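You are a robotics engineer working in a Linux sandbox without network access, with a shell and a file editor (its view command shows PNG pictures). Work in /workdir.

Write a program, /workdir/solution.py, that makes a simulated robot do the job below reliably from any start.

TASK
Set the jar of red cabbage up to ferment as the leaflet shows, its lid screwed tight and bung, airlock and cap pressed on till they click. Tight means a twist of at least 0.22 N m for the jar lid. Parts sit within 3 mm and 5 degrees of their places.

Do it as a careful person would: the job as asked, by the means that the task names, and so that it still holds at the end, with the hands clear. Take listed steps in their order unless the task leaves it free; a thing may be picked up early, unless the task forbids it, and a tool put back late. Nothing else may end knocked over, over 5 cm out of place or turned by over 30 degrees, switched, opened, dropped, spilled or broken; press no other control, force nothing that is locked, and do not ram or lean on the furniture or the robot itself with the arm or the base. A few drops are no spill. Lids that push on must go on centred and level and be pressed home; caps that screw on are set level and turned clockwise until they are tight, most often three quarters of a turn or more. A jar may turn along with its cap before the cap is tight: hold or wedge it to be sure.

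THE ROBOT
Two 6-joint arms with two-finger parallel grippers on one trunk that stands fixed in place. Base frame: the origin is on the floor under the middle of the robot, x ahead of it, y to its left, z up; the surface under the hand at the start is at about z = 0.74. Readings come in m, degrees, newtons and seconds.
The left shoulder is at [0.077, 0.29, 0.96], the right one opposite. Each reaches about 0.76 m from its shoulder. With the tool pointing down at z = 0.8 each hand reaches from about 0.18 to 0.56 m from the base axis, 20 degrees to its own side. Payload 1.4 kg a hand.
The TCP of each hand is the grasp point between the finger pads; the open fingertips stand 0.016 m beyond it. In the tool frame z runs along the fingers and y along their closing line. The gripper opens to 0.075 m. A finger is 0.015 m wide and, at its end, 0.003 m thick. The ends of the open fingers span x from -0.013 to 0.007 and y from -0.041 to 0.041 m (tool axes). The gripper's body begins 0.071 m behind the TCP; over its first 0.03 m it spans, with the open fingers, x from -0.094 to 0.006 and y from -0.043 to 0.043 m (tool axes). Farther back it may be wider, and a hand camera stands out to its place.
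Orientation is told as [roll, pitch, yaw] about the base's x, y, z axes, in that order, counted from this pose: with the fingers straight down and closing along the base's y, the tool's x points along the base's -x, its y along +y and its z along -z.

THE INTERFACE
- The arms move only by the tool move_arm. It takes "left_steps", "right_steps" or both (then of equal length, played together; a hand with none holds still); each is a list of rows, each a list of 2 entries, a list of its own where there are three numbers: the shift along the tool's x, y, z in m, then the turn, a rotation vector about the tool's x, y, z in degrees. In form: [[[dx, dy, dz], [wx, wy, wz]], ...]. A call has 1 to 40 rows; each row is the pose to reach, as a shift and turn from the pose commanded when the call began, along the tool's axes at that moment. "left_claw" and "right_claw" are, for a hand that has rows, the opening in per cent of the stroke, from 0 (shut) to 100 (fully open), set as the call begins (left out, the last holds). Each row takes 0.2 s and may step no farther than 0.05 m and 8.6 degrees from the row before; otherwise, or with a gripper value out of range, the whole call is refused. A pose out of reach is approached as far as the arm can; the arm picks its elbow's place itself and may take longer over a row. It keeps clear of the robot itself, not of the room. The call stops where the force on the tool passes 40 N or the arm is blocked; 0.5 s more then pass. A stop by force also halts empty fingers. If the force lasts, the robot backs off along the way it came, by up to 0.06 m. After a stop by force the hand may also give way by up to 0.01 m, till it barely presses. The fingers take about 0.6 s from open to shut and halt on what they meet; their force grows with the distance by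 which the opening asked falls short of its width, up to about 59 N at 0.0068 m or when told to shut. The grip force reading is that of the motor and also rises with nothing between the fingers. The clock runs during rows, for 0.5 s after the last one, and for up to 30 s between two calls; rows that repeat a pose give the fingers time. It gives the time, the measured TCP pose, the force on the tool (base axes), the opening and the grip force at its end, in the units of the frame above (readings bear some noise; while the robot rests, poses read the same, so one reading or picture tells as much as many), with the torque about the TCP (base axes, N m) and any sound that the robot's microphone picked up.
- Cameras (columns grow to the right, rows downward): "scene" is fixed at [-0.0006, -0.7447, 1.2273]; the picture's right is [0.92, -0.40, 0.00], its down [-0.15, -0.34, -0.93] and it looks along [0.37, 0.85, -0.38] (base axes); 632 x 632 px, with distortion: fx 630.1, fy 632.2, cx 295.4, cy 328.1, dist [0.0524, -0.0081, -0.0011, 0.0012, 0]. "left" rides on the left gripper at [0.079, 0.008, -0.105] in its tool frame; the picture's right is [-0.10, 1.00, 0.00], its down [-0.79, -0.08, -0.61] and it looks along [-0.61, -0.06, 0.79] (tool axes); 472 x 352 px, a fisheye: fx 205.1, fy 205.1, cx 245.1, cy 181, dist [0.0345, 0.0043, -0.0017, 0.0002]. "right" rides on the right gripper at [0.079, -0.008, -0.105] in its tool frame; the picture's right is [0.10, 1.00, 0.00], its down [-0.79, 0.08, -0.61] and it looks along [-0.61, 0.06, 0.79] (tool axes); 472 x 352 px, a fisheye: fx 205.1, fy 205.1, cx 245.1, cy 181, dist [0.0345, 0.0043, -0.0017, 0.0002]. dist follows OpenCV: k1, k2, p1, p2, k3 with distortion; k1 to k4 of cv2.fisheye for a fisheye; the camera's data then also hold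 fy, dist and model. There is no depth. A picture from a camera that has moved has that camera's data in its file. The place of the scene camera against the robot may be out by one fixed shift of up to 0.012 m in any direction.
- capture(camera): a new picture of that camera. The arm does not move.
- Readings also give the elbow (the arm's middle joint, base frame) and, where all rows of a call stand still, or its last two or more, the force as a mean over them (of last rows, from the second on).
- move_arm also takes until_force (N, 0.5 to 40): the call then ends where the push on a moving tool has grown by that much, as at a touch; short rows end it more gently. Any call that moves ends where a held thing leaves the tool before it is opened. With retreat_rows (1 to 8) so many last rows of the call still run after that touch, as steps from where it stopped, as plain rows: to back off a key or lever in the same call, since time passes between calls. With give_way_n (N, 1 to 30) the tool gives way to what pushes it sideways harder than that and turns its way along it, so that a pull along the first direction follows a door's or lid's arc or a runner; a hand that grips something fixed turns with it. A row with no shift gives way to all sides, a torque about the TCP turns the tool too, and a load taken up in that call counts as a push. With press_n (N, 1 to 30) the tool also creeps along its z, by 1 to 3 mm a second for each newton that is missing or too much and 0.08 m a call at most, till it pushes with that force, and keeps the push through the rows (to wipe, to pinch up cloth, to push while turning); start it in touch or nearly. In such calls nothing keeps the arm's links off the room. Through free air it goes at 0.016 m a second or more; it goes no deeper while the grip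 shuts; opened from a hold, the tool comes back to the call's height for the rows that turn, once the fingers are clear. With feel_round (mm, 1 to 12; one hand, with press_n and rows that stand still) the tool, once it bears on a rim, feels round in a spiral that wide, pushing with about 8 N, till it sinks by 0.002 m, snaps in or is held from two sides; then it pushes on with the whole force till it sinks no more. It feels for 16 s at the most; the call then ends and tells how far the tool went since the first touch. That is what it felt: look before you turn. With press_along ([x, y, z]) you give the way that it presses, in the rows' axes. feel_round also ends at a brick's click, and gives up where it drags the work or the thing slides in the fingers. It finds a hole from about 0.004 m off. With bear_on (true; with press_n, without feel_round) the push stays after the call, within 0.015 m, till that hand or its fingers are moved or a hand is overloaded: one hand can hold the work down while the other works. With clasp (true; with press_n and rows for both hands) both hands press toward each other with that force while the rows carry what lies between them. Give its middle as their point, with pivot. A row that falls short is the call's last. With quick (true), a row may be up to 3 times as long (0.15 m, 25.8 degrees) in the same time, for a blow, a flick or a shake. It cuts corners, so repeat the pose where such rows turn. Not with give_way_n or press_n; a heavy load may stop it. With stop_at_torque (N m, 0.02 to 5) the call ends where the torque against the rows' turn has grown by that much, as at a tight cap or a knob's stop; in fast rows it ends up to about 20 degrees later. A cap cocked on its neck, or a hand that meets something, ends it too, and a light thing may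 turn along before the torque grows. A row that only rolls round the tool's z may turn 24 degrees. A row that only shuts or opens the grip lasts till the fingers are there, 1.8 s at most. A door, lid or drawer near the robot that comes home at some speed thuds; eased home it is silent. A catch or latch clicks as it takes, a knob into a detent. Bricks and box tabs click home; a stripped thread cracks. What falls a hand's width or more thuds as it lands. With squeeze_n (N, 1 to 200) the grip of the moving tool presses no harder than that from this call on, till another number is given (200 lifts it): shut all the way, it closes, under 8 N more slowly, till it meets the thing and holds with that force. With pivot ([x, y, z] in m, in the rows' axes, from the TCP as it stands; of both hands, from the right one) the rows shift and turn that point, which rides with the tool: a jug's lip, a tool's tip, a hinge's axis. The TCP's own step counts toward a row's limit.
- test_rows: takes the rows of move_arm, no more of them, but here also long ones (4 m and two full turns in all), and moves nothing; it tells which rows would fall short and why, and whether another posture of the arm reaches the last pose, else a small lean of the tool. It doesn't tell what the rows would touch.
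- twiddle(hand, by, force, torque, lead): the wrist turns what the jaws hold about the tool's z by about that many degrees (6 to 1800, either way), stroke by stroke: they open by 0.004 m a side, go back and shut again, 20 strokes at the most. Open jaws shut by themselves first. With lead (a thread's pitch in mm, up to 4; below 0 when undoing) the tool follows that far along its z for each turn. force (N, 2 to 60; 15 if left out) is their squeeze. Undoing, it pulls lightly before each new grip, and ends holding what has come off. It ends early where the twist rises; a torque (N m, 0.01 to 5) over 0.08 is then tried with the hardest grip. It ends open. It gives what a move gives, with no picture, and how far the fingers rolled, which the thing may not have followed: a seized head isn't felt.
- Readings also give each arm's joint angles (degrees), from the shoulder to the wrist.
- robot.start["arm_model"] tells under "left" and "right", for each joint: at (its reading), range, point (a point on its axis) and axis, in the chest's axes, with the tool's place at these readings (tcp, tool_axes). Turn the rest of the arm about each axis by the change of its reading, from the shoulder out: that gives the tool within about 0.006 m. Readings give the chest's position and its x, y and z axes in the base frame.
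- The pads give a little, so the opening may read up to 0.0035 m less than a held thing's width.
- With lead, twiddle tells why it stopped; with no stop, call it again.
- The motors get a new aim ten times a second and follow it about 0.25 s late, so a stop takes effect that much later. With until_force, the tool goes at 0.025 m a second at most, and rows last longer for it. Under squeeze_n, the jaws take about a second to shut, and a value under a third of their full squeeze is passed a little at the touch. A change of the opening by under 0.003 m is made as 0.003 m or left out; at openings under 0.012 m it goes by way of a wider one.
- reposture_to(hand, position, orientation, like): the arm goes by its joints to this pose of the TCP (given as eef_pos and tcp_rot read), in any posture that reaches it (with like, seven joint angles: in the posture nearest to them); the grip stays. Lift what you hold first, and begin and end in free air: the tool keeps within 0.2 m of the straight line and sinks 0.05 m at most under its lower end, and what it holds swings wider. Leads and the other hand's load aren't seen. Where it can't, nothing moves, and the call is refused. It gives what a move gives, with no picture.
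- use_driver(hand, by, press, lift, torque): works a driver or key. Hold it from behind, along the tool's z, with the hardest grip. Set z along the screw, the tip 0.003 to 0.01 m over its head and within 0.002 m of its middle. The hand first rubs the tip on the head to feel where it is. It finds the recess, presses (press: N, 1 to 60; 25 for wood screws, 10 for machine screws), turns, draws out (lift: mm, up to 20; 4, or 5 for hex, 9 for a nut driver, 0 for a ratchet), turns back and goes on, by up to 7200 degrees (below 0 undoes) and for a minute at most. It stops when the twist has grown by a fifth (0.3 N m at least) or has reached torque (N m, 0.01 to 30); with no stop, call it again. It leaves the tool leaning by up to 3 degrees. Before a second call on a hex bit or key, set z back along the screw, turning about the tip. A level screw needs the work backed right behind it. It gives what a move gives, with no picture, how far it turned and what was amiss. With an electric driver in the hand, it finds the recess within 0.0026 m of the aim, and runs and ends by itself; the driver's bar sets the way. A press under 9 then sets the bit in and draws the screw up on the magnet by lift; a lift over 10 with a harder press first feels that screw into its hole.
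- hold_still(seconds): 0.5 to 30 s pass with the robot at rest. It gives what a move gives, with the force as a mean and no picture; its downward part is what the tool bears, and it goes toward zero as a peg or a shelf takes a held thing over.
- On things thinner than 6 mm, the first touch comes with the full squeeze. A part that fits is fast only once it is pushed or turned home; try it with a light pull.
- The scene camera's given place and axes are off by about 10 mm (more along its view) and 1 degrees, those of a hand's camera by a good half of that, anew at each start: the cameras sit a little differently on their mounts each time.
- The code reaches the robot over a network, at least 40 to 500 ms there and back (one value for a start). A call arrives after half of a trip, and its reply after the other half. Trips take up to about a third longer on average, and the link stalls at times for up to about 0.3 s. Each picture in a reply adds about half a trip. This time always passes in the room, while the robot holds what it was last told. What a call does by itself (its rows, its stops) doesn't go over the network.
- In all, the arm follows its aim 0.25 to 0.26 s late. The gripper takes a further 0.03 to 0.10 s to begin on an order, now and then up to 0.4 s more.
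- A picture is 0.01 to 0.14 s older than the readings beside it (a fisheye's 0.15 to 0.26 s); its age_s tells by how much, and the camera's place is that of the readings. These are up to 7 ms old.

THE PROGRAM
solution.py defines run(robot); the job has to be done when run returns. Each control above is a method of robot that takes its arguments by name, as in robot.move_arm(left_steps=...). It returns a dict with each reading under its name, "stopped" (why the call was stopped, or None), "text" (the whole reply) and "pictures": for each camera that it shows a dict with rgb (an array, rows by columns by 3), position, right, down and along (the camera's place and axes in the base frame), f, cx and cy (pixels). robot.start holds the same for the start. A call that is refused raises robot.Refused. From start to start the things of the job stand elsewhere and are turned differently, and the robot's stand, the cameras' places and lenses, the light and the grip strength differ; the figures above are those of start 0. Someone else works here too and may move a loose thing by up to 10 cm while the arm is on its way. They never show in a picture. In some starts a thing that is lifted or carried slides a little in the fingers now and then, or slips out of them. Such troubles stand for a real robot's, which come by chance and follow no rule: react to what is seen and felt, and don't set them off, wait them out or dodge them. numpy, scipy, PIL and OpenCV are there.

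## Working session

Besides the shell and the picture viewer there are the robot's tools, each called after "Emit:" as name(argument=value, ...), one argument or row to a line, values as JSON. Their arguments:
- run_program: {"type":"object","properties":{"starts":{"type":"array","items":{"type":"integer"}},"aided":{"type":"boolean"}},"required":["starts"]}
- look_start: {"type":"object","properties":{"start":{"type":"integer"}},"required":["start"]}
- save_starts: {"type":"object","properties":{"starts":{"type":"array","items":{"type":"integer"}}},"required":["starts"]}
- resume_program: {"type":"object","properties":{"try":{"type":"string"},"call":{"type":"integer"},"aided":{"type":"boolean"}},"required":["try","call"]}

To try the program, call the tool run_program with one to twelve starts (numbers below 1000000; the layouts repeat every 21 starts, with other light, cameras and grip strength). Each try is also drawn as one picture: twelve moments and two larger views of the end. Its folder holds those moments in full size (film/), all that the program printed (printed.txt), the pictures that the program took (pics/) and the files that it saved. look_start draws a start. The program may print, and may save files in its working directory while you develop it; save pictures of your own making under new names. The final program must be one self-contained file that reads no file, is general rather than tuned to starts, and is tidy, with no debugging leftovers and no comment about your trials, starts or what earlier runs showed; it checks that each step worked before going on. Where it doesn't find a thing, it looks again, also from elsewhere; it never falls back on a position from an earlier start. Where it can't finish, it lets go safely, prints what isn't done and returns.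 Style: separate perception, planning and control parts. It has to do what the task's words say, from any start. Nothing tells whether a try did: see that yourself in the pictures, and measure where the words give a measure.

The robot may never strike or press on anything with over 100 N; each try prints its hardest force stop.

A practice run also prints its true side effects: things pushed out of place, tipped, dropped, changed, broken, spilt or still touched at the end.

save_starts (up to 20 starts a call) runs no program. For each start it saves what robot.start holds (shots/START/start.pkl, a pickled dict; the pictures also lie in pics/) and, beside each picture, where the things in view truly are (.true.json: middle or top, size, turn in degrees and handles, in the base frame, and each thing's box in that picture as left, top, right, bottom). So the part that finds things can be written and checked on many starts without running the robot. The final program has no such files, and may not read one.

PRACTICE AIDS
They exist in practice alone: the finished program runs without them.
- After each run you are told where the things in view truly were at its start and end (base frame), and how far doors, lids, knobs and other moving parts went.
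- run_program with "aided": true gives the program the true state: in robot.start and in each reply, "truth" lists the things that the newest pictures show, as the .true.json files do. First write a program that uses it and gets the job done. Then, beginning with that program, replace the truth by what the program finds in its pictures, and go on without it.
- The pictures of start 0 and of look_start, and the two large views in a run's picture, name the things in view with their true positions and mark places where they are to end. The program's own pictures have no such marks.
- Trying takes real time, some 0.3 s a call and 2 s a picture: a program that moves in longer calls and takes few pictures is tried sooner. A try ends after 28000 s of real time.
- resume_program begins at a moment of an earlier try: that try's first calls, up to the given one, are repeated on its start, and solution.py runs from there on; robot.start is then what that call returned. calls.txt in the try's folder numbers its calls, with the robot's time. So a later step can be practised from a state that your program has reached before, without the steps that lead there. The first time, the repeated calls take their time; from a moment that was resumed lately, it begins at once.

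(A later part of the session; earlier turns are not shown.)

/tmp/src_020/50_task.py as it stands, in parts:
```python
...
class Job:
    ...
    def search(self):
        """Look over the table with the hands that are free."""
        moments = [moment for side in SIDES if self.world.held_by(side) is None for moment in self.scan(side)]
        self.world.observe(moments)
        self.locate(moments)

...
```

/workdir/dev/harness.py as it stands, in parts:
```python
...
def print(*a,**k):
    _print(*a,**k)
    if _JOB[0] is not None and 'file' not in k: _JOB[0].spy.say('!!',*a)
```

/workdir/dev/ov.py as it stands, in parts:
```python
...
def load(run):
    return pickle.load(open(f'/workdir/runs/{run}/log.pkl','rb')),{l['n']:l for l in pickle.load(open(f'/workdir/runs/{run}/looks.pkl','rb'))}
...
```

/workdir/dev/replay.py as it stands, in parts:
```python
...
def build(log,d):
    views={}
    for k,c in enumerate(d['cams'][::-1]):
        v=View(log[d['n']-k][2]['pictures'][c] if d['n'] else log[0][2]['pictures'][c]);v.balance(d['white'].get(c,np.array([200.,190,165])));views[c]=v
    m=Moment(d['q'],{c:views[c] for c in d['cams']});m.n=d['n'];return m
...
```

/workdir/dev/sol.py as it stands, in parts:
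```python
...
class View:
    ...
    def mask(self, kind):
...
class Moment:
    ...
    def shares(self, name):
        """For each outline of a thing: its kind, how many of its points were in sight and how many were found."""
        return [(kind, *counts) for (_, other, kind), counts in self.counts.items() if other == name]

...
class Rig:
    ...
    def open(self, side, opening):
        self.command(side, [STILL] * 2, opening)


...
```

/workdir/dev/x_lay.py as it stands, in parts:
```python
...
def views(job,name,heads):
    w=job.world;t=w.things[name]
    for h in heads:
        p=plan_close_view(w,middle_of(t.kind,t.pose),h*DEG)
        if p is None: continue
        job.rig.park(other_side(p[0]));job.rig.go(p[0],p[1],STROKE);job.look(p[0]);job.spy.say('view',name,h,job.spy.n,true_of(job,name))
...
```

```bash
cd /workdir && a=$(grep -n "^#447" runs/041_start496/trace.txt | cut -d: -f1); sed -n "$a,+110p" runs/041_start496/trace.txt | cut -c1-220 | grep -v "^#4[5-7][0-9] t.* move" 
```

```text
#447 capture right
   seen l.lid:92/138 l.float:34/34 l.cap:49/49 l.airlock:0/63 r.cab:44/113 r.jar:43/82 r.lid:128/145 r.bung:9/18 r.float:24/32 r.cap:47/47 r.airlock:63/69
   check airlock true[  0.   0. 205.] tilt0 est[  0.2   0.6 205.9] tilt1.0 err[0.2 0.6 0.9] [('airlock', np.int64(63), np.int64(0)), ('airlock', np.int64(69), np.int64(63))]
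===== airlock true[  0.   0. 205.] tilt0 est[  0.1   0.1 205. ] tilt0.0 err[ 0.1  0.1 -0. ]
== checkpoint airlock 447
===== float
-- grasp float left
#448 t724 move r n28 d[ -68.9 -559.2  -44.9]  -> p[ 221.9 -494.4 1059.7] F[ 1.  -0.8  0.8] M[0.04, 0.0, -0.02] w74.7 g0  
#449 t731 move l n29 d[115.5  78.2 347.1] {'left_claw': 50.67} -> p[ 212.8 -233.3  824.4] F[-0.2  0.1  0.3] M[-0.01, -0.04, -0.03] w39.5 g0  
#450 capture left
   seen l.float:52/94
!! Fitting the float: the float isn't where it was.
-- recover
-- scan
#455 capture left
#457 capture left
#459 capture left
#461 capture left
#463 capture left
#465 capture left
#467 capture left
#470 capture right
#472 capture right
#474 capture right
#476 capture right
#478 capture right
#480 capture right
#481 t785 move r n11 d[ 84.2 -32.5 -24.2] {'right_claw': 100.0} -> p[  78.7 -639.7 1041.1] F[ 0.2 -1.2  0.8] M[0.0, 0.0, -0.01] w74.7 g0  
#482 capture right
#483 t788 move r n10 d[ 93.7 175.  -54.8]  -> p[ 225.6 -495.6 1060. ] F[ 0.8 -0.5  0.8] M[-0.02, -0.05, 0.01] w74.7 g0  
-- grasp float left
#484 t797 move l n21 d[ 172.4 -451.7  -70. ] {'left_claw': 50.67} -> p[ 450.9   66.5 1082.9] F[-2.6  1.8 -1.1] M[0.04, 0.04, 0.0] w39.5 g0  
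#485 t802 move l n20 d[ 116.5 -400.3  199.8]  -> p[ 213.7 -233.7  825.1] F[-0.1 -0.5  0.3] M[0.01, -0.01, 0.0] w39.5 g0  
#486 capture left
   seen l.float:44/94
-- has_moved float
#487 t805 move l n5 d[ 8.9 -1.4 23.1]  -> p[ 214.2 -238.3  799.2] F[-0.5  1.9  0.3] M[0.03, 0.01, 0.02] w39.5 g0  
#488 capture left
   seen l.float:60/108
#489 t806 move l n3 d[ 4.3 -1.5  9.9]  -> p[ 214.  -241.7  788.9] F[-0.8  3.   0.5] M[-0.02, -0.01, 0.01] w39.5 g0  
#490 t808 move l n3 d[ 0.5 -0.6 -0.4]  -> p[ 212.5 -240.3  787.2] F[ 0.7 -2.1 -0.4] M[0.01, 0.01, 0.0] w39.5 g0  
#491 t810 move l n3 d[0. 0. 0.] {'squeeze_n': 15, 'left_claw': 0.0} -> p[ 213.4 -241.7  788.5] F[-0.2  0.9  0.1] M[-0.04, -0.01, 0.02] w21.1 g13  
#492 t812 move l n6 d[-20.2   2.4 -30.5]  -> p[ 215. -242.  823.] F[ 0.   0.  -0.8] M[-0.06, 0.02, 0.0] w21.1 g14  
#493 capture left
   seen l.float:24/92
   held float true[-158. -277.   54.] tilt0 est[-159.3 -281.3   53. ] tilt0.3 err[-1.3 -4.3 -1. ] inhand [ 1.9 -0.   6.9] sd [1.7 0.3 2.1]
-- bring float
#494 t817 move l n18 d[ 145.7  103.1 -403.3]  -> p[ 323.9   88.8 1091.8] F[ 0.4 -0.4  0.4] M[0.02, -0.03, -0.01] w21.1 g14  
#495 capture left
   seen l.cab:5/87 l.jar:17/74 l.lid:107/109 l.bung:10/19 l.float:21/94 l.airlock:44/65
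   held float true[-55.  41. 333.] tilt2 est[-56.   42.3 321.3] tilt0.7 err[ -1.    1.3 -11.7] inhand [ 1.7 -0.1  7.3] sd [1.3 0.2 1.9]
#496 t819 move l n6 d[-40.1   5.7  69.7]  -> p[ 378.7   47.2 1055.4] F[-0.9  1.2 -1. ] M[0.04, 0.05, -0.01] w21.1 g14  
#497 t824 move r n21 d[284.4 349.2 -42.6] {'right_claw': 100.0} -> p[ 310.4  -52.8 1026.5] F[0.6 0.7 0.2] M[0.02, 0.0, 0.03] w74.7 g0  
#498 capture left
#499 capture right
   seen l.cab:3/39 l.jar:0/22 l.lid:101/102 l.bung:9/21 l.float:26/95 l.airlock:55/93 r.cab:11/31 r.lid:109/158 r.bung:12/22 r.float:16/75 r.airlock:86/104
   held float true[  0.   1. 296.] tilt1 est[  0.6   1.1 284.2] tilt0.3 err[  0.6   0.1 -11.8] inhand [ 1.2 -0.1  8.1] sd [0.7 0.2 0.9]
-- enter float
#500 t826 move l n4 d[ 9.3 -1.3 13.9]  -> p[ 378.6   47.  1038.1] F[ 1.6 -1.1  1. ] M[-0.01, -0.01, 0.04] w21.1 g13  
#501 t827 move l n3 d[-0.3 -0.5 -0.2]  -> p[ 379.1   46.2 1040.2] F[-1.   1.1 -1.1] M[-0.01, -0.02, -0.01] w21.1 g14  
#502 t828 move l n3 d[ 0.6 -0.3  0.5]  -> p[ 379.1   46.2 1039.9] F[-0.1  0.2 -0.1] M[0.02, -0.02, 0.02] w21.1 g14  
#503 t830 move l n3 d[ 0.5 -0.3  0.3]  -> p[ 377.7   45.8 1038.3] F[ 0.8 -0.5  0.6] M[-0.01, 0.03, -0.05] w21.1 g13  
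#504 t831 move l n3 d[-0.2  0.3 -0.1]  -> p[ 377.7   45.8 1038.3] F[0.5 0.  0.6] M[-0.01, 0.04, -0.02] w21.1 g14  
#505 capture left
#506 capture right
   seen l.cab:8/46 l.jar:0/27 l.lid:104/105 l.bung:13/23 l.float:26/103 l.airlock:51/92 r.cab:11/31 r.lid:109/159 r.bung:12/22 r.float:19/54 r.airlock:76/95
   held float true[ -1.   0. 279.] tilt1 est[ -0.1  -0.3 267. ] tilt0.2 err[  0.9  -0.3 -12. ] inhand [ 1.  -0.1  8.3] sd [0.5 0.2 0.7]
#507 t834 move l n8 d[ 8.4 -0.3 13.4]  -> p[ 378.    45.7 1022.7] F[ 1.2 -0.6  0.8] M[0.01, 0.0, 0.0] w21.1 g14  
#508 capture left
#509 capture right
   seen l.cab:7/54 l.jar:0/40 l.lid:104/107 l.bung:18/26 l.float:22/48 l.airlock:52/103 r.cab:11/31 r.lid:111/150 r.bung:13/22 r.float:19/23 r.airlock:73/91
   held float true[ -1.   0. 263.] tilt1 est[ -0.2  -0.3 251.2] tilt0.3 err[  0.8  -0.3 -11.8] inhand [ 1.  -0.1  8.3] sd [0.5 0.2 0.6]
#510 t836 move l n4 d[5.3 0.1 9.5]  -> p[ 379.4   46.  1011.6] F[ 0.8 -1.1  0.7] M[0.0, 0.04, 0.02] w21.1 g14  
#511 t837 move l n3 d[-0.1 -0.3 -0. ]  -> p[ 378.9   45.5 1011.9] F[ 1.4 -0.8  0.4] M[0.0, 0.0, 0.01] w21.1 g13  
#512 capture left
#513 capture right
   seen l.cab:12/59 l.jar:0/42 l.lid:108/110 l.bung:21/27 l.float:6/33 l.airlock:56/104 r.cab:12/31 r.lid:109/149 r.bung:11/22 r.airlock:72/92
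   held float true[  0.  -1. 252.] tilt1 est[  0.4  -0.7 240.3] tilt0.1 err[  0.4   0.3 -11.7] inhand [ 1.  -0.1  8.2] sd [0.6 0.2 0.7]
#514 t839 move l n2 d[0. 0. 0.] {'left_claw': 37.33} -> p[ 379.2   45.2 1012. ] F[ 0.1  0.2 -0. ] M[0.01, -0.02, 0.01] w27.9 g0  
#515 t841 move l n6 d[-20.9   0.9 -34. ]  -> p[ 379.    44.  1052.4] F[-1.3  1.5 -1.1] M[-0.03, -0.02, -0.02] w27.9 g0  
#516 capture left
#517 capture right
   seen l.cab:6/35 l.jar:0/16 l.lid:97/102 l.bung:13/24 l.float:7/82 l.airlock:57/103 r.cab:16/31 r.lid:110/150 r.bung:13/22 r.float:60/74 r.airlock:89/104
   check float true[ -1.   0. 216.] tilt0 est[  0.3   0.6 216.7] tilt0.6 err[1.3 0.6 0.7] [('sunk float', np.int64(82), np.int64(7)), ('sunk float', np.int64(74), np.int64(60))]
===== float true[ -1.   0. 216.] tilt0 est[  0.1   0.2 215.8] tilt0.0 err[ 1.1  0.2 -0.2]
== checkpoint float 517
===== cap
-- grasp cap right
#518 t847 move l n22 d[ 338.9  258.3 -214. ]  -> p[ 223.9  498.  1061.6] F[0.7 0.7 0.5] M[-0.03, 0.03, -0.03] w27.9 g0  
#519 t850 move r n15 d[ 169.9 -147.2  168.7] {'right_claw': 77.33} -> p[472.2 -64.5 798.1] F[-0.8 -0.8  0. ] M[0.02, -0.01, 0.0] w57.6 g0  
#520 capture right
   seen r.cab:20/119 r.jar:58/75 r.lid:29/81 r.cap:121/136
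#521 t852 move r n4 d[13.8  0.6 19.4]  -> p[468.9 -65.  774.6] F[-0.5  0.1  0.4] M[0.0, -0.02, -0.06] w57.6 g0  
#522 capture right
```

```bash
cd /workdir && cat > dev/t_pickerr.py <<'EOF'
"""Arm height error at picks: in-hand error after lifting against that at the jar; and first-look shares."""
import sys,glob,re,numpy as np
rows=[]
for f in sorted(sum((glob.glob(f'/workdir/runs/{p}*/trace.txt') for p in sys.argv[1:]),[])):
    L=open(f).read().split('\n');cur=None
    for i,l in enumerate(L):
        m=re.match(r'-- grasp (.*) (left|right)',l)
        if m: cur=dict(run=f.split('/')[-2],name=m[1],side=m[2],errs=[],seen=[],p=None)
        if not cur: continue
        if 'squeeze_n' in l and cur['p'] is None:
            m=re.search(r'-> p\[(.*?)\]',l);cur['p']=np.array(m[1].split(),float)
        if l.startswith('   seen') and cur['p'] is None:
            m=re.search(r'[lr]\.%s:(\d+)/(\d+)'%cur['name'].replace(' ',''),l) or re.search(r'[lr]\.%s:(\d+)/(\d+)'%cur['name'],l)
            if m: cur['seen'].append(int(m[1])/max(int(m[2]),1))
        m=re.match(r'   held %s true.*err\[(.*?)\]'%cur['name'],l)
        if m: cur['errs'].append(np.array(m[1].split(),float))
        if l.startswith('-- enter') or l.startswith('!!'):
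            if len(cur['errs'])>=2 and cur['p'] is not None: rows.append(cur)
            cur=None
out=[]
for r in rows:
    b=np.array([77,290 if r['side']=='left' else -290]);d=r['p'][:2]-b
    out.append((np.hypot(*d),np.degrees(np.arctan2(d[1],d[0]))*(1 if r['side']=='left' else -1),r['errs'][0][2]-r['errs'][-1][2],r['errs'][-1][2],min(r['seen']+[9]),r['run'],r['name'],r['side']))
out.sort()
a=np.array([o[:5] for o in out])
for lo in range(150,650,50):
    s=a[(a[:,0]>=lo)&(a[:,0]<lo+50)]
    if len(s): print(lo,len(s),'armz %.1f +- %.1f  inhand z %.1f +- %.1f'%(s[:,2].mean(),s[:,2].std(),s[:,3].mean(),s[:,3].std()))
for o in out:
    if abs(o[2])>4.5 or abs(o[3])>3 or o[0]>520: print(np.round(o[:5],1),*o[5:])
EOF
python3 dev/t_pickerr.py 03 04
```

```text
200 15 armz -0.2 +- 1.3  inhand z 0.9 +- 0.7
250 14 armz -0.3 +- 1.2  inhand z 1.1 +- 0.5
300 34 armz -0.6 +- 1.3  inhand z 1.2 +- 0.6
350 69 armz -0.6 +- 1.2  inhand z 1.4 +- 0.7
400 57 armz -0.7 +- 1.5  inhand z 1.5 +- 0.7
450 89 armz -1.1 +- 1.4  inhand z 1.3 +- 0.7
500 49 armz 0.1 +- 2.6  inhand z 0.6 +- 2.4
550 44 armz 0.2 +- 1.5  inhand z 1.3 +- 0.5
600 31 armz 0.7 +- 1.4  inhand z 1.3 +- 0.6
[309.    9.6   4.7   1.7   0.7] 033_start0 bung right
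[397.3 -41.9  -4.3   4.    0.8] 036_start84 airlock left
[417.8  -0.9  -4.3   3.4   0.8] 036_start87 airlock right
[431.7 -44.4  -6.1   3.6   0.7] 033_start0 airlock left
[444.9  -6.4  -5.3   2.3   0.8] 035_start65 airlock left
[456.3 -35.   -6.7   4.2   0.8] 035_start69 airlock right
[456.4 -34.9  -4.9   3.    0.9] 036_start90 airlock right
[458.5 -39.1  -5.8   1.3   0.7] 030_start9 airlock left
[460.    8.7  -5.6   2.9   0.8] 043_start808 airlock right
[523.1  13.5  -2.    1.6   0.8] 034_start46 airlock right
[523.3  13.4  -3.1   1.5   0.8] 035_start67 airlock right
[528.3 -23.5  -1.6   1.5   9. ] 041_start496 weight 1 left
[ 5.287e+02 -4.430e+01 -1.000e-01  7.000e-01  9.000e-01] 036_start85 grid left
[529.  -44.3  -0.9   1.4   0.8] 034_start43 grid left
[ 5.293e+02 -4.440e+01 -3.000e-01  1.000e+00  8.000e-01] 035_start64 grid left
[531.  -63.9   1.9   1.3   1. ] 036_start86 bung left
[ 5.314e+02 -3.150e+01  0.000e+00  6.000e-01  5.000e-01] 035_start69 cap right
[ 5.317e+02 -3.120e+01 -2.000e-01  1.000e+00  5.000e-01] 036_start90 cap right
[ 5.317e+02 -6.380e+01  1.400e+00  4.000e-01  1.000e+00] 035_start65 bung left
[532.  -63.9   0.9   1.7   0.9] 034_start44 bung left
[ 5.324e+02 -4.510e+01  1.600e+00  4.000e-01  9.000e+00] 036_start90 weight 1 right
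[533.1 -45.2   2.3  -0.    9. ] 035_start69 weight 1 right
[533.2 -45.2   1.4   0.9   9. ] 034_start48 weight 1 right
[ 5.356e+02 -5.980e+01  1.400e+00  8.000e-01  5.000e-01] 033_start0 cap left
[536.2 -49.5  -1.1   1.4   0.7] 034_start60 float left
[ 5.364e+02 -4.960e+01 -1.000e-01  9.000e-01  8.000e-01] 041_start606 float left
[537.4 -78.1  -1.6   1.1   9. ] 034_start62 weight 2 right
[543.3   8.2  -0.7   2.    9. ] 041_start518 weight 2 left
[ 5.472e+02 -7.520e+01  1.090e+01 -9.800e+00  5.000e-01] 036_start97 float left
[ 5.489e+02 -7.560e+01  1.080e+01 -1.180e+01  5.000e-01] 041_start496 float left
[549.8 -31.8  -1.    1.4   0.8] 041_start364 float left
[550.3 -18.6  -3.    1.3   0.9] 041_start650 float right
[551.8 -56.5   2.1   1.4   0.6] 041_start518 cap left
[551.9 -18.2  -2.3   1.6   0.7] 036_start104 float right
[555.7 -41.5  -1.3   1.2   1. ] 036_start87 bung left
[557.9 -63.1   2.8   1.1   1. ] 041_start364 bung left
[560.5 -68.6   3.3   0.8   0.6] 035_start64 cap left
[ 5.609e+02 -6.860e+01  3.700e+00  2.000e-01  5.000e-01] 034_start43 cap left
[561.1 -68.4   3.2   1.3   0.8] 036_start85 cap left
[561.3 -68.4   4.2   1.1   0.6] 041_start673 cap left
[564.9 -30.   -0.6   1.5   9. ] 035_start76 weight 1 right
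[ 5.661e+02 -3.020e+01 -3.000e-01  1.400e+00  9.000e+00] 036_start97 weight 1 right
[570.8  16.7  -1.5   1.9   9. ] 036_start96 weight 2 left
[571.4  16.6  -0.9   1.5   9. ] 035_start75 weight 2 left
[571.4  16.6  -0.7   1.9   9. ] 041_start474 weight 2 left
[571.8  16.5  -1.    1.3   9. ] 034_start54 weight 2 left
[ 5.719e+02 -5.370e+01 -3.000e-01  1.100e+00  8.000e-01] 034_start44 float left
[5.722e+02 1.680e+01 5.000e-01 1.300e+00 9.000e+00] 043_start852 weight 2 left
[ 5.726e+02 -5.390e+01  1.000e-01 -1.000e-01  8.000e-01] 035_start65 float left
[ 5.73e+02 -5.38e+01  3.00e-01  1.80e+00  9.00e-01] 036_start86 float left
[ 5.759e+02 -1.010e+01 -5.000e-01  9.000e-01  7.000e-01] 035_start67 grid left
[576.1 -40.    0.    1.7   9. ] 036_start90 weight 2 right
[ 5.764e+02 -1.020e+01 -1.000e-01  1.100e+00  7.000e-01] 034_start46 grid left
[576.9 -63.6   0.    2.    0.6] 036_start87 cap left
[5.777e+02 1.170e+01 5.000e-01 1.100e+00 7.000e-01] 034_start48 grid left
[577.9  11.8  -0.6   1.8   0.7] 036_start90 grid left
[5.785e+02 1.180e+01 6.000e-01 3.000e-01 8.000e-01] 035_start69 grid left
[580.1  14.6   1.1   0.9   9. ] 034_start61 weight 2 left
[ 5.801e+02  1.480e+01 -2.000e-01  1.700e+00  9.000e+00] 041_start628 weight 2 left
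[580.1  14.6   1.5   0.8   9. ] 035_start82 weight 2 left
[582.  -49.4   0.6   0.7   0.9] 034_start47 float left
[ 5.826e+02 -4.940e+01  2.000e-01  1.100e+00  8.000e-01] 041_start698 float left
[583.2 -19.2   1.1   1.1   9. ] 036_start101 weight 2 left
[ 5.837e+02 -4.930e+01  3.000e-01  1.500e+00  9.000e-01] 036_start89 float left
[ 5.838e+02 -1.910e+01 -2.000e-01  1.800e+00  9.000e+00] 041_start584 weight 2 left
[584.  -49.4   0.8  -0.    0.9] 035_start68 float left
[ 5.841e+02 -1.910e+01 -3.000e-01  1.800e+00  9.000e+00] 035_start80 weight 2 left
[ 5.875e+02 -9.800e+00  4.000e-01  1.500e+00  9.000e+00] 036_start101 weight 1 left
[588.8  -9.9  -0.6   2.1   9. ] 035_start80 weight 1 left
[588.8 -10.1  -0.6   1.8   9. ] 041_start584 weight 1 left
[591.2 -28.3  -0.6   0.7   9. ] 034_start43 weight 2 right
[ 5.952e+02 -2.510e+01 -4.000e-01  1.500e+00  1.000e+00] 035_start78 bung left
[595.4 -25.   -0.8   1.8   0.9] 043_start918 bung left
[ 5.958e+02 -2.520e+01  2.000e-01  1.900e+00  1.000e+00] 036_start99 bung left
[ 5.961e+02 -2.520e+01 -5.000e-01  1.500e+00  1.000e+00] 041_start540 bung left
[ 6.011e+02 -3.000e+01 -3.000e-01  1.900e+00  9.000e+00] 041_start518 weight 1 left
[602.8 -25.1  -1.8   1.4   1. ] 034_start60 bung left
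[ 6.038e+02 -2.500e+01 -6.000e-01  2.500e+00  1.000e+00] 041_start606 bung left
[608.  -57.    1.2   1.1   0.8] 041_start628 float left
[ 6.081e+02 -5.690e+01  1.600e+00  1.000e-01  9.000e-01] 035_start82 float left
[ 6.083e+02 -5.680e+01  3.000e-01  7.000e-01  9.000e-01] 034_start61 float left
[614.2 -42.9  -0.8   1.3   0.8] 041_start673 grid left
[615.4 -50.3   0.7   1.    0.8] 041_start606 airlock left
[616.3 -50.5   1.    1.6   0.8] 034_start60 airlock left
[ 6.166e+02 -3.500e+00 -6.000e-01  1.900e+00  9.000e+00] 041_start496 weight 2 left
[ 6.205e+02 -3.100e+00 -3.000e-01  1.100e+00  9.000e+00] 035_start76 weight 2 left
[ 6.208e+02 -3.300e+00 -1.000e-01  1.400e+00  9.000e+00] 036_start97 weight 2 left
[ 6.244e+02 -2.730e+01 -1.000e-01  6.000e-01  9.000e-01] 035_start69 float right
[624.4 -27.3   0.8   1.    0.7] 036_start90 float right
[ 6.281e+02 -5.210e+01  2.900e+00  4.000e-01  8.000e-01] 043_start852 float left
[628.3 -52.1   2.1   1.5   0.9] 036_start96 float left
[ 6.288e+02 -5.210e+01  2.200e+00  6.000e-01  8.000e-01] 035_start75 float left
[629.  -52.4   2.    1.9   0.9] 041_start474 float left
[ 6.357e+02 -4.920e+01  4.300e+00  1.300e+00  6.000e-01] 035_start76 airlock left
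[ 6.358e+02 -4.920e+01  2.400e+00  1.800e+00  5.000e-01] 036_start97 airlock left
[ 6.362e+02 -4.910e+01  3.000e-01  1.900e+00  6.000e-01] 041_start496 airlock left
[ 6.383e+02  2.000e-01 -4.000e-01  1.100e+00  7.000e-01] 036_start101 grid left
[638.5   0.   -1.5   1.8   0.7] 035_start80 grid left
[ 6.388e+02  2.000e-01 -1.300e+00  1.200e+00  7.000e-01] 041_start584 grid left
[643.4 -48.2   1.8   0.8   1. ] 035_start64 float left
[643.9 -47.9   1.7   1.8   1. ] 041_start673 float left
[644.1 -48.1   1.4   1.7   0.9] 036_start85 float left
[ 6.442e+02 -4.790e+01  2.000e+00  2.000e-01  1.000e+00] 034_start43 float left
[ 6.461e+02  2.020e+01 -4.000e-01  1.800e+00  9.000e+00] 041_start562 weight 1 left
[6.469e+02 2.030e+01 1.000e-01 1.600e+00 9.000e+00] 034_start58 weight 2 left
[ 6.50e+02 -2.04e+01 -2.00e-01  1.80e+00  8.00e-01] 041_start496 lid left
[ 6.505e+02  3.200e+00 -7.000e-01  2.000e-01  7.000e-01] 034_start43 lid left
[650.7   3.   -1.1   1.5   0.7] 041_start673 lid left
[ 6.508e+02 -2.050e+01  2.000e-01  1.900e+00  9.000e-01] 036_start97 lid left
[ 6.511e+02  3.000e+00 -5.000e-01  1.000e-01  8.000e-01] 035_start64 lid left
[651.3 -20.5   0.8   1.4   0.9] 035_start76 lid left
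[652.    2.9  -0.7   1.1   0.8] 036_start85 lid left
[656.9 -24.3   0.9   1.    9. ] 035_start64 weight 2 right
[657.6 -24.5   0.7   1.2   9. ] 036_start85 weight 2 right
[ 6.593e+02 -6.290e+01  3.200e+00  6.000e-01  5.000e-01] 035_start65 cap left
[ 6.598e+02 -6.280e+01  3.300e+00  2.000e-01  5.000e-01] 034_start44 cap left
[ 6.60e+02 -6.28e+01  3.90e+00  1.70e+00  6.00e-01] 036_start86 cap left
[660.4 -24.4  -1.3   1.8   9. ] 041_start673 weight 2 right
[6.83e+02 1.09e+01 6.00e-01 1.70e+00 7.00e-01] 036_start101 lid left
[ 6.834e+02  1.080e+01 -1.100e+00  1.500e+00  6.000e-01] 035_start80 lid left
[ 6.837e+02  1.080e+01 -5.000e-01  2.100e+00  8.000e-01] 041_start584 lid left
```

```bash
cd /workdir && cat dev/ov.py && cat > /tmp/t1.py <<'EOF'
import sys,pickle
sys.path.insert(0,'/workdir/dev')
from replay import *
run='041_start496'
log=pickle.load(open(f'/workdir/runs/{run}/log.pkl','rb'));ev=pickle.load(open(f'/workdir/runs/{run}/events.pkl','rb'))
for name,n,a in ev:
    if name=='observe' and n in (450,488,493,495) and len(a)==1:
        m=build(log,a[0]);v=m.views['left'];print(n,a[0]['white'])
        x=120+127
        for y in range(100,200,4): print(y,v.rgb[y,x],'light %.2f sat %.2f hue %.0f'%(v.light[y,x],v.saturation[y,x],v.hue[y,x]),v.mask('float')[y,x],v.robot[y,x])
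EOF
python3 /tmp/t1.py | head -110
```

```text
import sys,pickle
sys.path.insert(0,'/workdir/dev')
from sol import *
np.set_printoptions(precision=2,suppress=True,linewidth=190)
def world_from(d):
    w=World();w.__dict__.update(pickle.loads(pickle.dumps(d)));th=w.things;w.things={}
    for n,x in th.items():
        t=Thing(x['kind'],x['pose']);t.__dict__.update(x);w.things[n]=t
    return w
def load(run):
    return pickle.load(open(f'/workdir/runs/{run}/log.pkl','rb')),{l['n']:l for l in pickle.load(open(f'/workdir/runs/{run}/looks.pkl','rb'))}
def moment(log,l,when='after'):
    w=world_from(l[when]);views={}
    for k,c in enumerate(l['cams'][::-1]):
        v=View(log[l['n']-k][2]['pictures'][c]);v.balance(l['white'][c]);views[c]=v
    m=Moment(l['q'],views);w.aim_views(m);return w,m
def canvas(v,sc): return cv2.resize(v.rgb[...,::-1],None,fx=sc,fy=sc,interpolation=cv2.INTER_CUBIC)
def dots(im,px,sc,col):
    for p in px:
        p=((p+0.5)*sc-0.5)
        if 0<=p[0]<im.shape[1]-1 and 0<=p[1]<im.shape[0]-1: im[int(round(p[1])),int(round(p[0]))]=col
if __name__=='__main__':
    run,sc,crop,cols=sys.argv[1],int(sys.argv[2]),list(map(int,sys.argv[3].split(','))),int(sys.argv[4]);log,looks=load(run);ims=[]
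    for n in sys.argv[5:]:
        w,m=moment(log,looks[int(n)])
        for c,v in m.views.items():
            im=canvas(v,sc)
            for name,t in w.things.items():
                T=inverse(v.pose)@w.pose_of(name,m.q)
                for k in w.things[name].looks:
                    dots(im,outline(v,SHAPES[k],T)[1],sc,(0,255,255))
                if name=='jar':
                    for r,z in((0.043,.15),(0.048,.15)): dots(im,v.pixels_of(carry(T,rim_points(r,z,90)[0])),sc,(0,0,255))
            im=im[crop[1]*sc:crop[3]*sc,crop[0]*sc:crop[2]*sc].copy();cv2.putText(im,f'{n} {c}',(4,14),0,0.5,(0,255,255),1);ims.append(im)
    while len(ims)%cols: ims.append(ims[0]*0)
    cv2.imwrite('/workdir/pics/m.png',np.vstack([np.hstack(ims[i:i+cols]) for i in range(0,len(ims),cols)]))
450 {'left': array([124., 118., 100.]), 'right': array([184. , 173. , 145.5])}
100 [103  97  81] light 0.82 sat 0.01 hue 65 False False
104 [93 88 75] light 0.75 sat 0.00 hue -30 False False
108 [81 71 45] light 0.57 sat 0.18 hue 76 False False
112 [78 63 12] light 0.43 sat 0.60 hue 80 True False
116 [85 68 13] light 0.46 sat 0.61 hue 79 True False
120 [89 72 15] light 0.49 sat 0.59 hue 80 True False
124 [95 76 17] light 0.53 sat 0.58 hue 79 True False
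128 [97 76 13] light 0.52 sat 0.64 hue 78 True False
132 [101  81  14] light 0.55 sat 0.63 hue 80 True False
136 [102  81  15] light 0.55 sat 0.62 hue 79 True False
140 [103  83  14] light 0.56 sat 0.64 hue 80 True False
144 [96 77 22] light 0.55 sat 0.51 hue 78 True False
148 [129 110  58] light 0.85 sat 0.28 hue 77 False False
152 [131 113  59] light 0.87 sat 0.28 hue 78 False False
156 [133 116  62] light 0.89 sat 0.26 hue 79 False False
160 [120 113  89] light 0.94 sat 0.04 hue 83 False False
164 [118 114  97] light 0.96 sat 0.01 hue -138 False False
168 [119 114  96] light 0.96 sat 0.00 hue 153 False False
172 [124 118 100] light 1.00 sat 0.00 hue 0 False False
176 [124 117 101] light 1.00 sat 0.01 hue -63 False False
180 [124 119 100] light 1.00 sat 0.00 hue 150 False False
184 [125 119 101] light 1.01 sat 0.00 hue -102 False False
188 [121 117  99] light 0.99 sat 0.01 hue -155 False False
192 [123 119 101] light 1.00 sat 0.01 hue -146 False False
196 [121 117 100] light 0.99 sat 0.01 hue -130 False False
488 {'left': array([114., 108.,  92.]), 'right': array([181., 171., 144.])}
100 [103  96  83] light 0.90 sat 0.01 hue -25 False False
104 [102  95  79] light 0.88 sat 0.02 hue 65 False False
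108 [98 93 78] light 0.86 sat 0.01 hue 96 False False
112 [89 83 69] light 0.77 sat 0.02 hue 67 False False
116 [84 78 64] light 0.72 sat 0.03 hue 70 False False
120 [86 81 68] light 0.75 sat 0.01 hue 74 False False
124 [82 80 67] light 0.73 sat 0.01 hue 175 False False
128 [78 72 59] light 0.66 sat 0.03 hue 66 False False
132 [66 53  9] light 0.39 sat 0.63 hue 80 True False
136 [77 60 13] light 0.46 sat 0.59 hue 78 True False
140 [81 64 13] light 0.48 sat 0.60 hue 79 True False
144 [84 68 14] light 0.51 sat 0.59 hue 80 True False
148 [88 71 16] light 0.53 sat 0.57 hue 80 True False
152 [87 68 14] light 0.51 sat 0.60 hue 78 True False
156 [91 73 16] light 0.55 sat 0.58 hue 79 True False
160 [93 74 16] light 0.56 sat 0.59 hue 79 True False
164 [89 71 13] light 0.53 sat 0.62 hue 80 True False
168 [92 75 15] light 0.55 sat 0.60 hue 81 True False
172 [92 74 16] light 0.56 sat 0.58 hue 80 True False
176 [103  92  62] light 0.81 sat 0.15 hue 78 False False
180 [100  91  68] light 0.82 sat 0.09 hue 76 False False
184 [96 87 64] light 0.78 sat 0.10 hue 76 False False
188 [112 106  89] light 0.98 sat 0.01 hue 87 False False
192 [114 109  93] light 1.01 sat 0.01 hue -142 False False
196 [112 106  89] light 0.98 sat 0.01 hue 87 False False
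493 {'left': array([110., 104.,  88.]), 'right': array([181., 171., 144.])}
100 [116 110  93] light 1.06 sat 0.00 hue -166 False False
104 [119 113  96] light 1.09 sat 0.00 hue -121 False False
108 [116 111  94] light 1.06 sat 0.01 hue -147 False False
112 [110 104  90] light 1.01 sat 0.01 hue -90 False False
116 [108 102  88] light 0.99 sat 0.01 hue -87 False False
120 [106 101  87] light 0.97 sat 0.01 hue -107 False False
124 [104  99  83] light 0.95 sat 0.00 hue 135 False False
128 [105  99  85] light 0.96 sat 0.01 hue -80 False False
132 [105 101  86] light 0.97 sat 0.01 hue -135 False False
136 [101  98  84] light 0.94 sat 0.02 hue -131 False False
140 [99 95 81] light 0.91 sat 0.01 hue -130 False False
144 [96 78 26] light 0.64 sat 0.46 hue 78 True False
148 [97 77 11] light 0.58 sat 0.67 hue 80 True False
152 [96 75 11] light 0.57 sat 0.67 hue 79 True False
156 [98 79 15] light 0.61 sat 0.61 hue 80 True False
160 [97 77 14] light 0.59 sat 0.62 hue 79 True False
164 [93 76 12] light 0.57 sat 0.64 hue 81 True False
168 [91 73 14] light 0.56 sat 0.61 hue 80 True False
172 [90 71 13] light 0.55 sat 0.62 hue 79 True False
176 [89 72 10] light 0.54 sat 0.67 hue 81 True False
180 [91 72 12] light 0.55 sat 0.64 hue 79 True False
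184 [92 73 12] light 0.56 sat 0.64 hue 80 True False
188 [92 74 17] light 0.58 sat 0.57 hue 79 True False
192 [47 40 11] light 0.31 sat 0.49 hue 83 True False
196 [75 70 59] light 0.68 sat 0.01 hue 43 False False
495 {'left': array([113., 106.,  90.]), 'right': array([181., 171., 144.])}
100 [78 86 90] light 0.83 sat 0.18 hue -113 False False
104 [77 91 97] light 0.87 sat 0.22 hue -116 False False
108 [75 89 94] light 0.85 sat 0.22 hue -117 False False
112 [76 88 94] light 0.85 sat 0.21 hue -115 False False
116 [71 86 92] light 0.82 sat 0.23 hue -118 False False
120 [73 89 96] light 0.85 sat 0.24 hue -117 False False
124 [ 95 105 104] light 1.00 sat 0.16 hue -118 False False
128 [ 94 103  99] light 0.97 sat 0.14 hue -121 False False
132 [76 85 84] light 0.80 sat 0.16 hue -120 False False
136 [86 93 95] light 0.90 sat 0.16 hue -113 False False
140 [86 85 79] light 0.81 sat 0.07 hue -110 False False
144 [99 80 25] light 0.64 sat 0.48 hue 79 True False
148 [104  83  14] light 0.62 sat 0.64 hue 80 True False
152 [102  81  14] light 0.61 sat 0.63 hue 80 True False
156 [101  81  13] light 0.60 sat 0.65 hue 81 True False
160 [103  81  15] light 0.61 sat 0.62 hue 79 True False
164 [99 79 12] light 0.58 sat 0.66 hue 81 True False
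168 [97 78 12] light 0.58 sat 0.65 hue 81 True False
172 [97 77 12] light 0.57 sat 0.65 hue 80 True False
176 [96 78 13] light 0.58 sat 0.63 hue 81 True False
180 [95 77 14] light 0.57 sat 0.62 hue 81 True False
184 [91 73 11] light 0.54 sat 0.65 hue 81 True False
188 [92 74 14] light 0.56 sat 0.61 hue 81 True False
192 [52 43 17] light 0.35 sat 0.39 hue 79 True False
196 [71 70 67] light 0.68 sat 0.09 hue -106 False False
```

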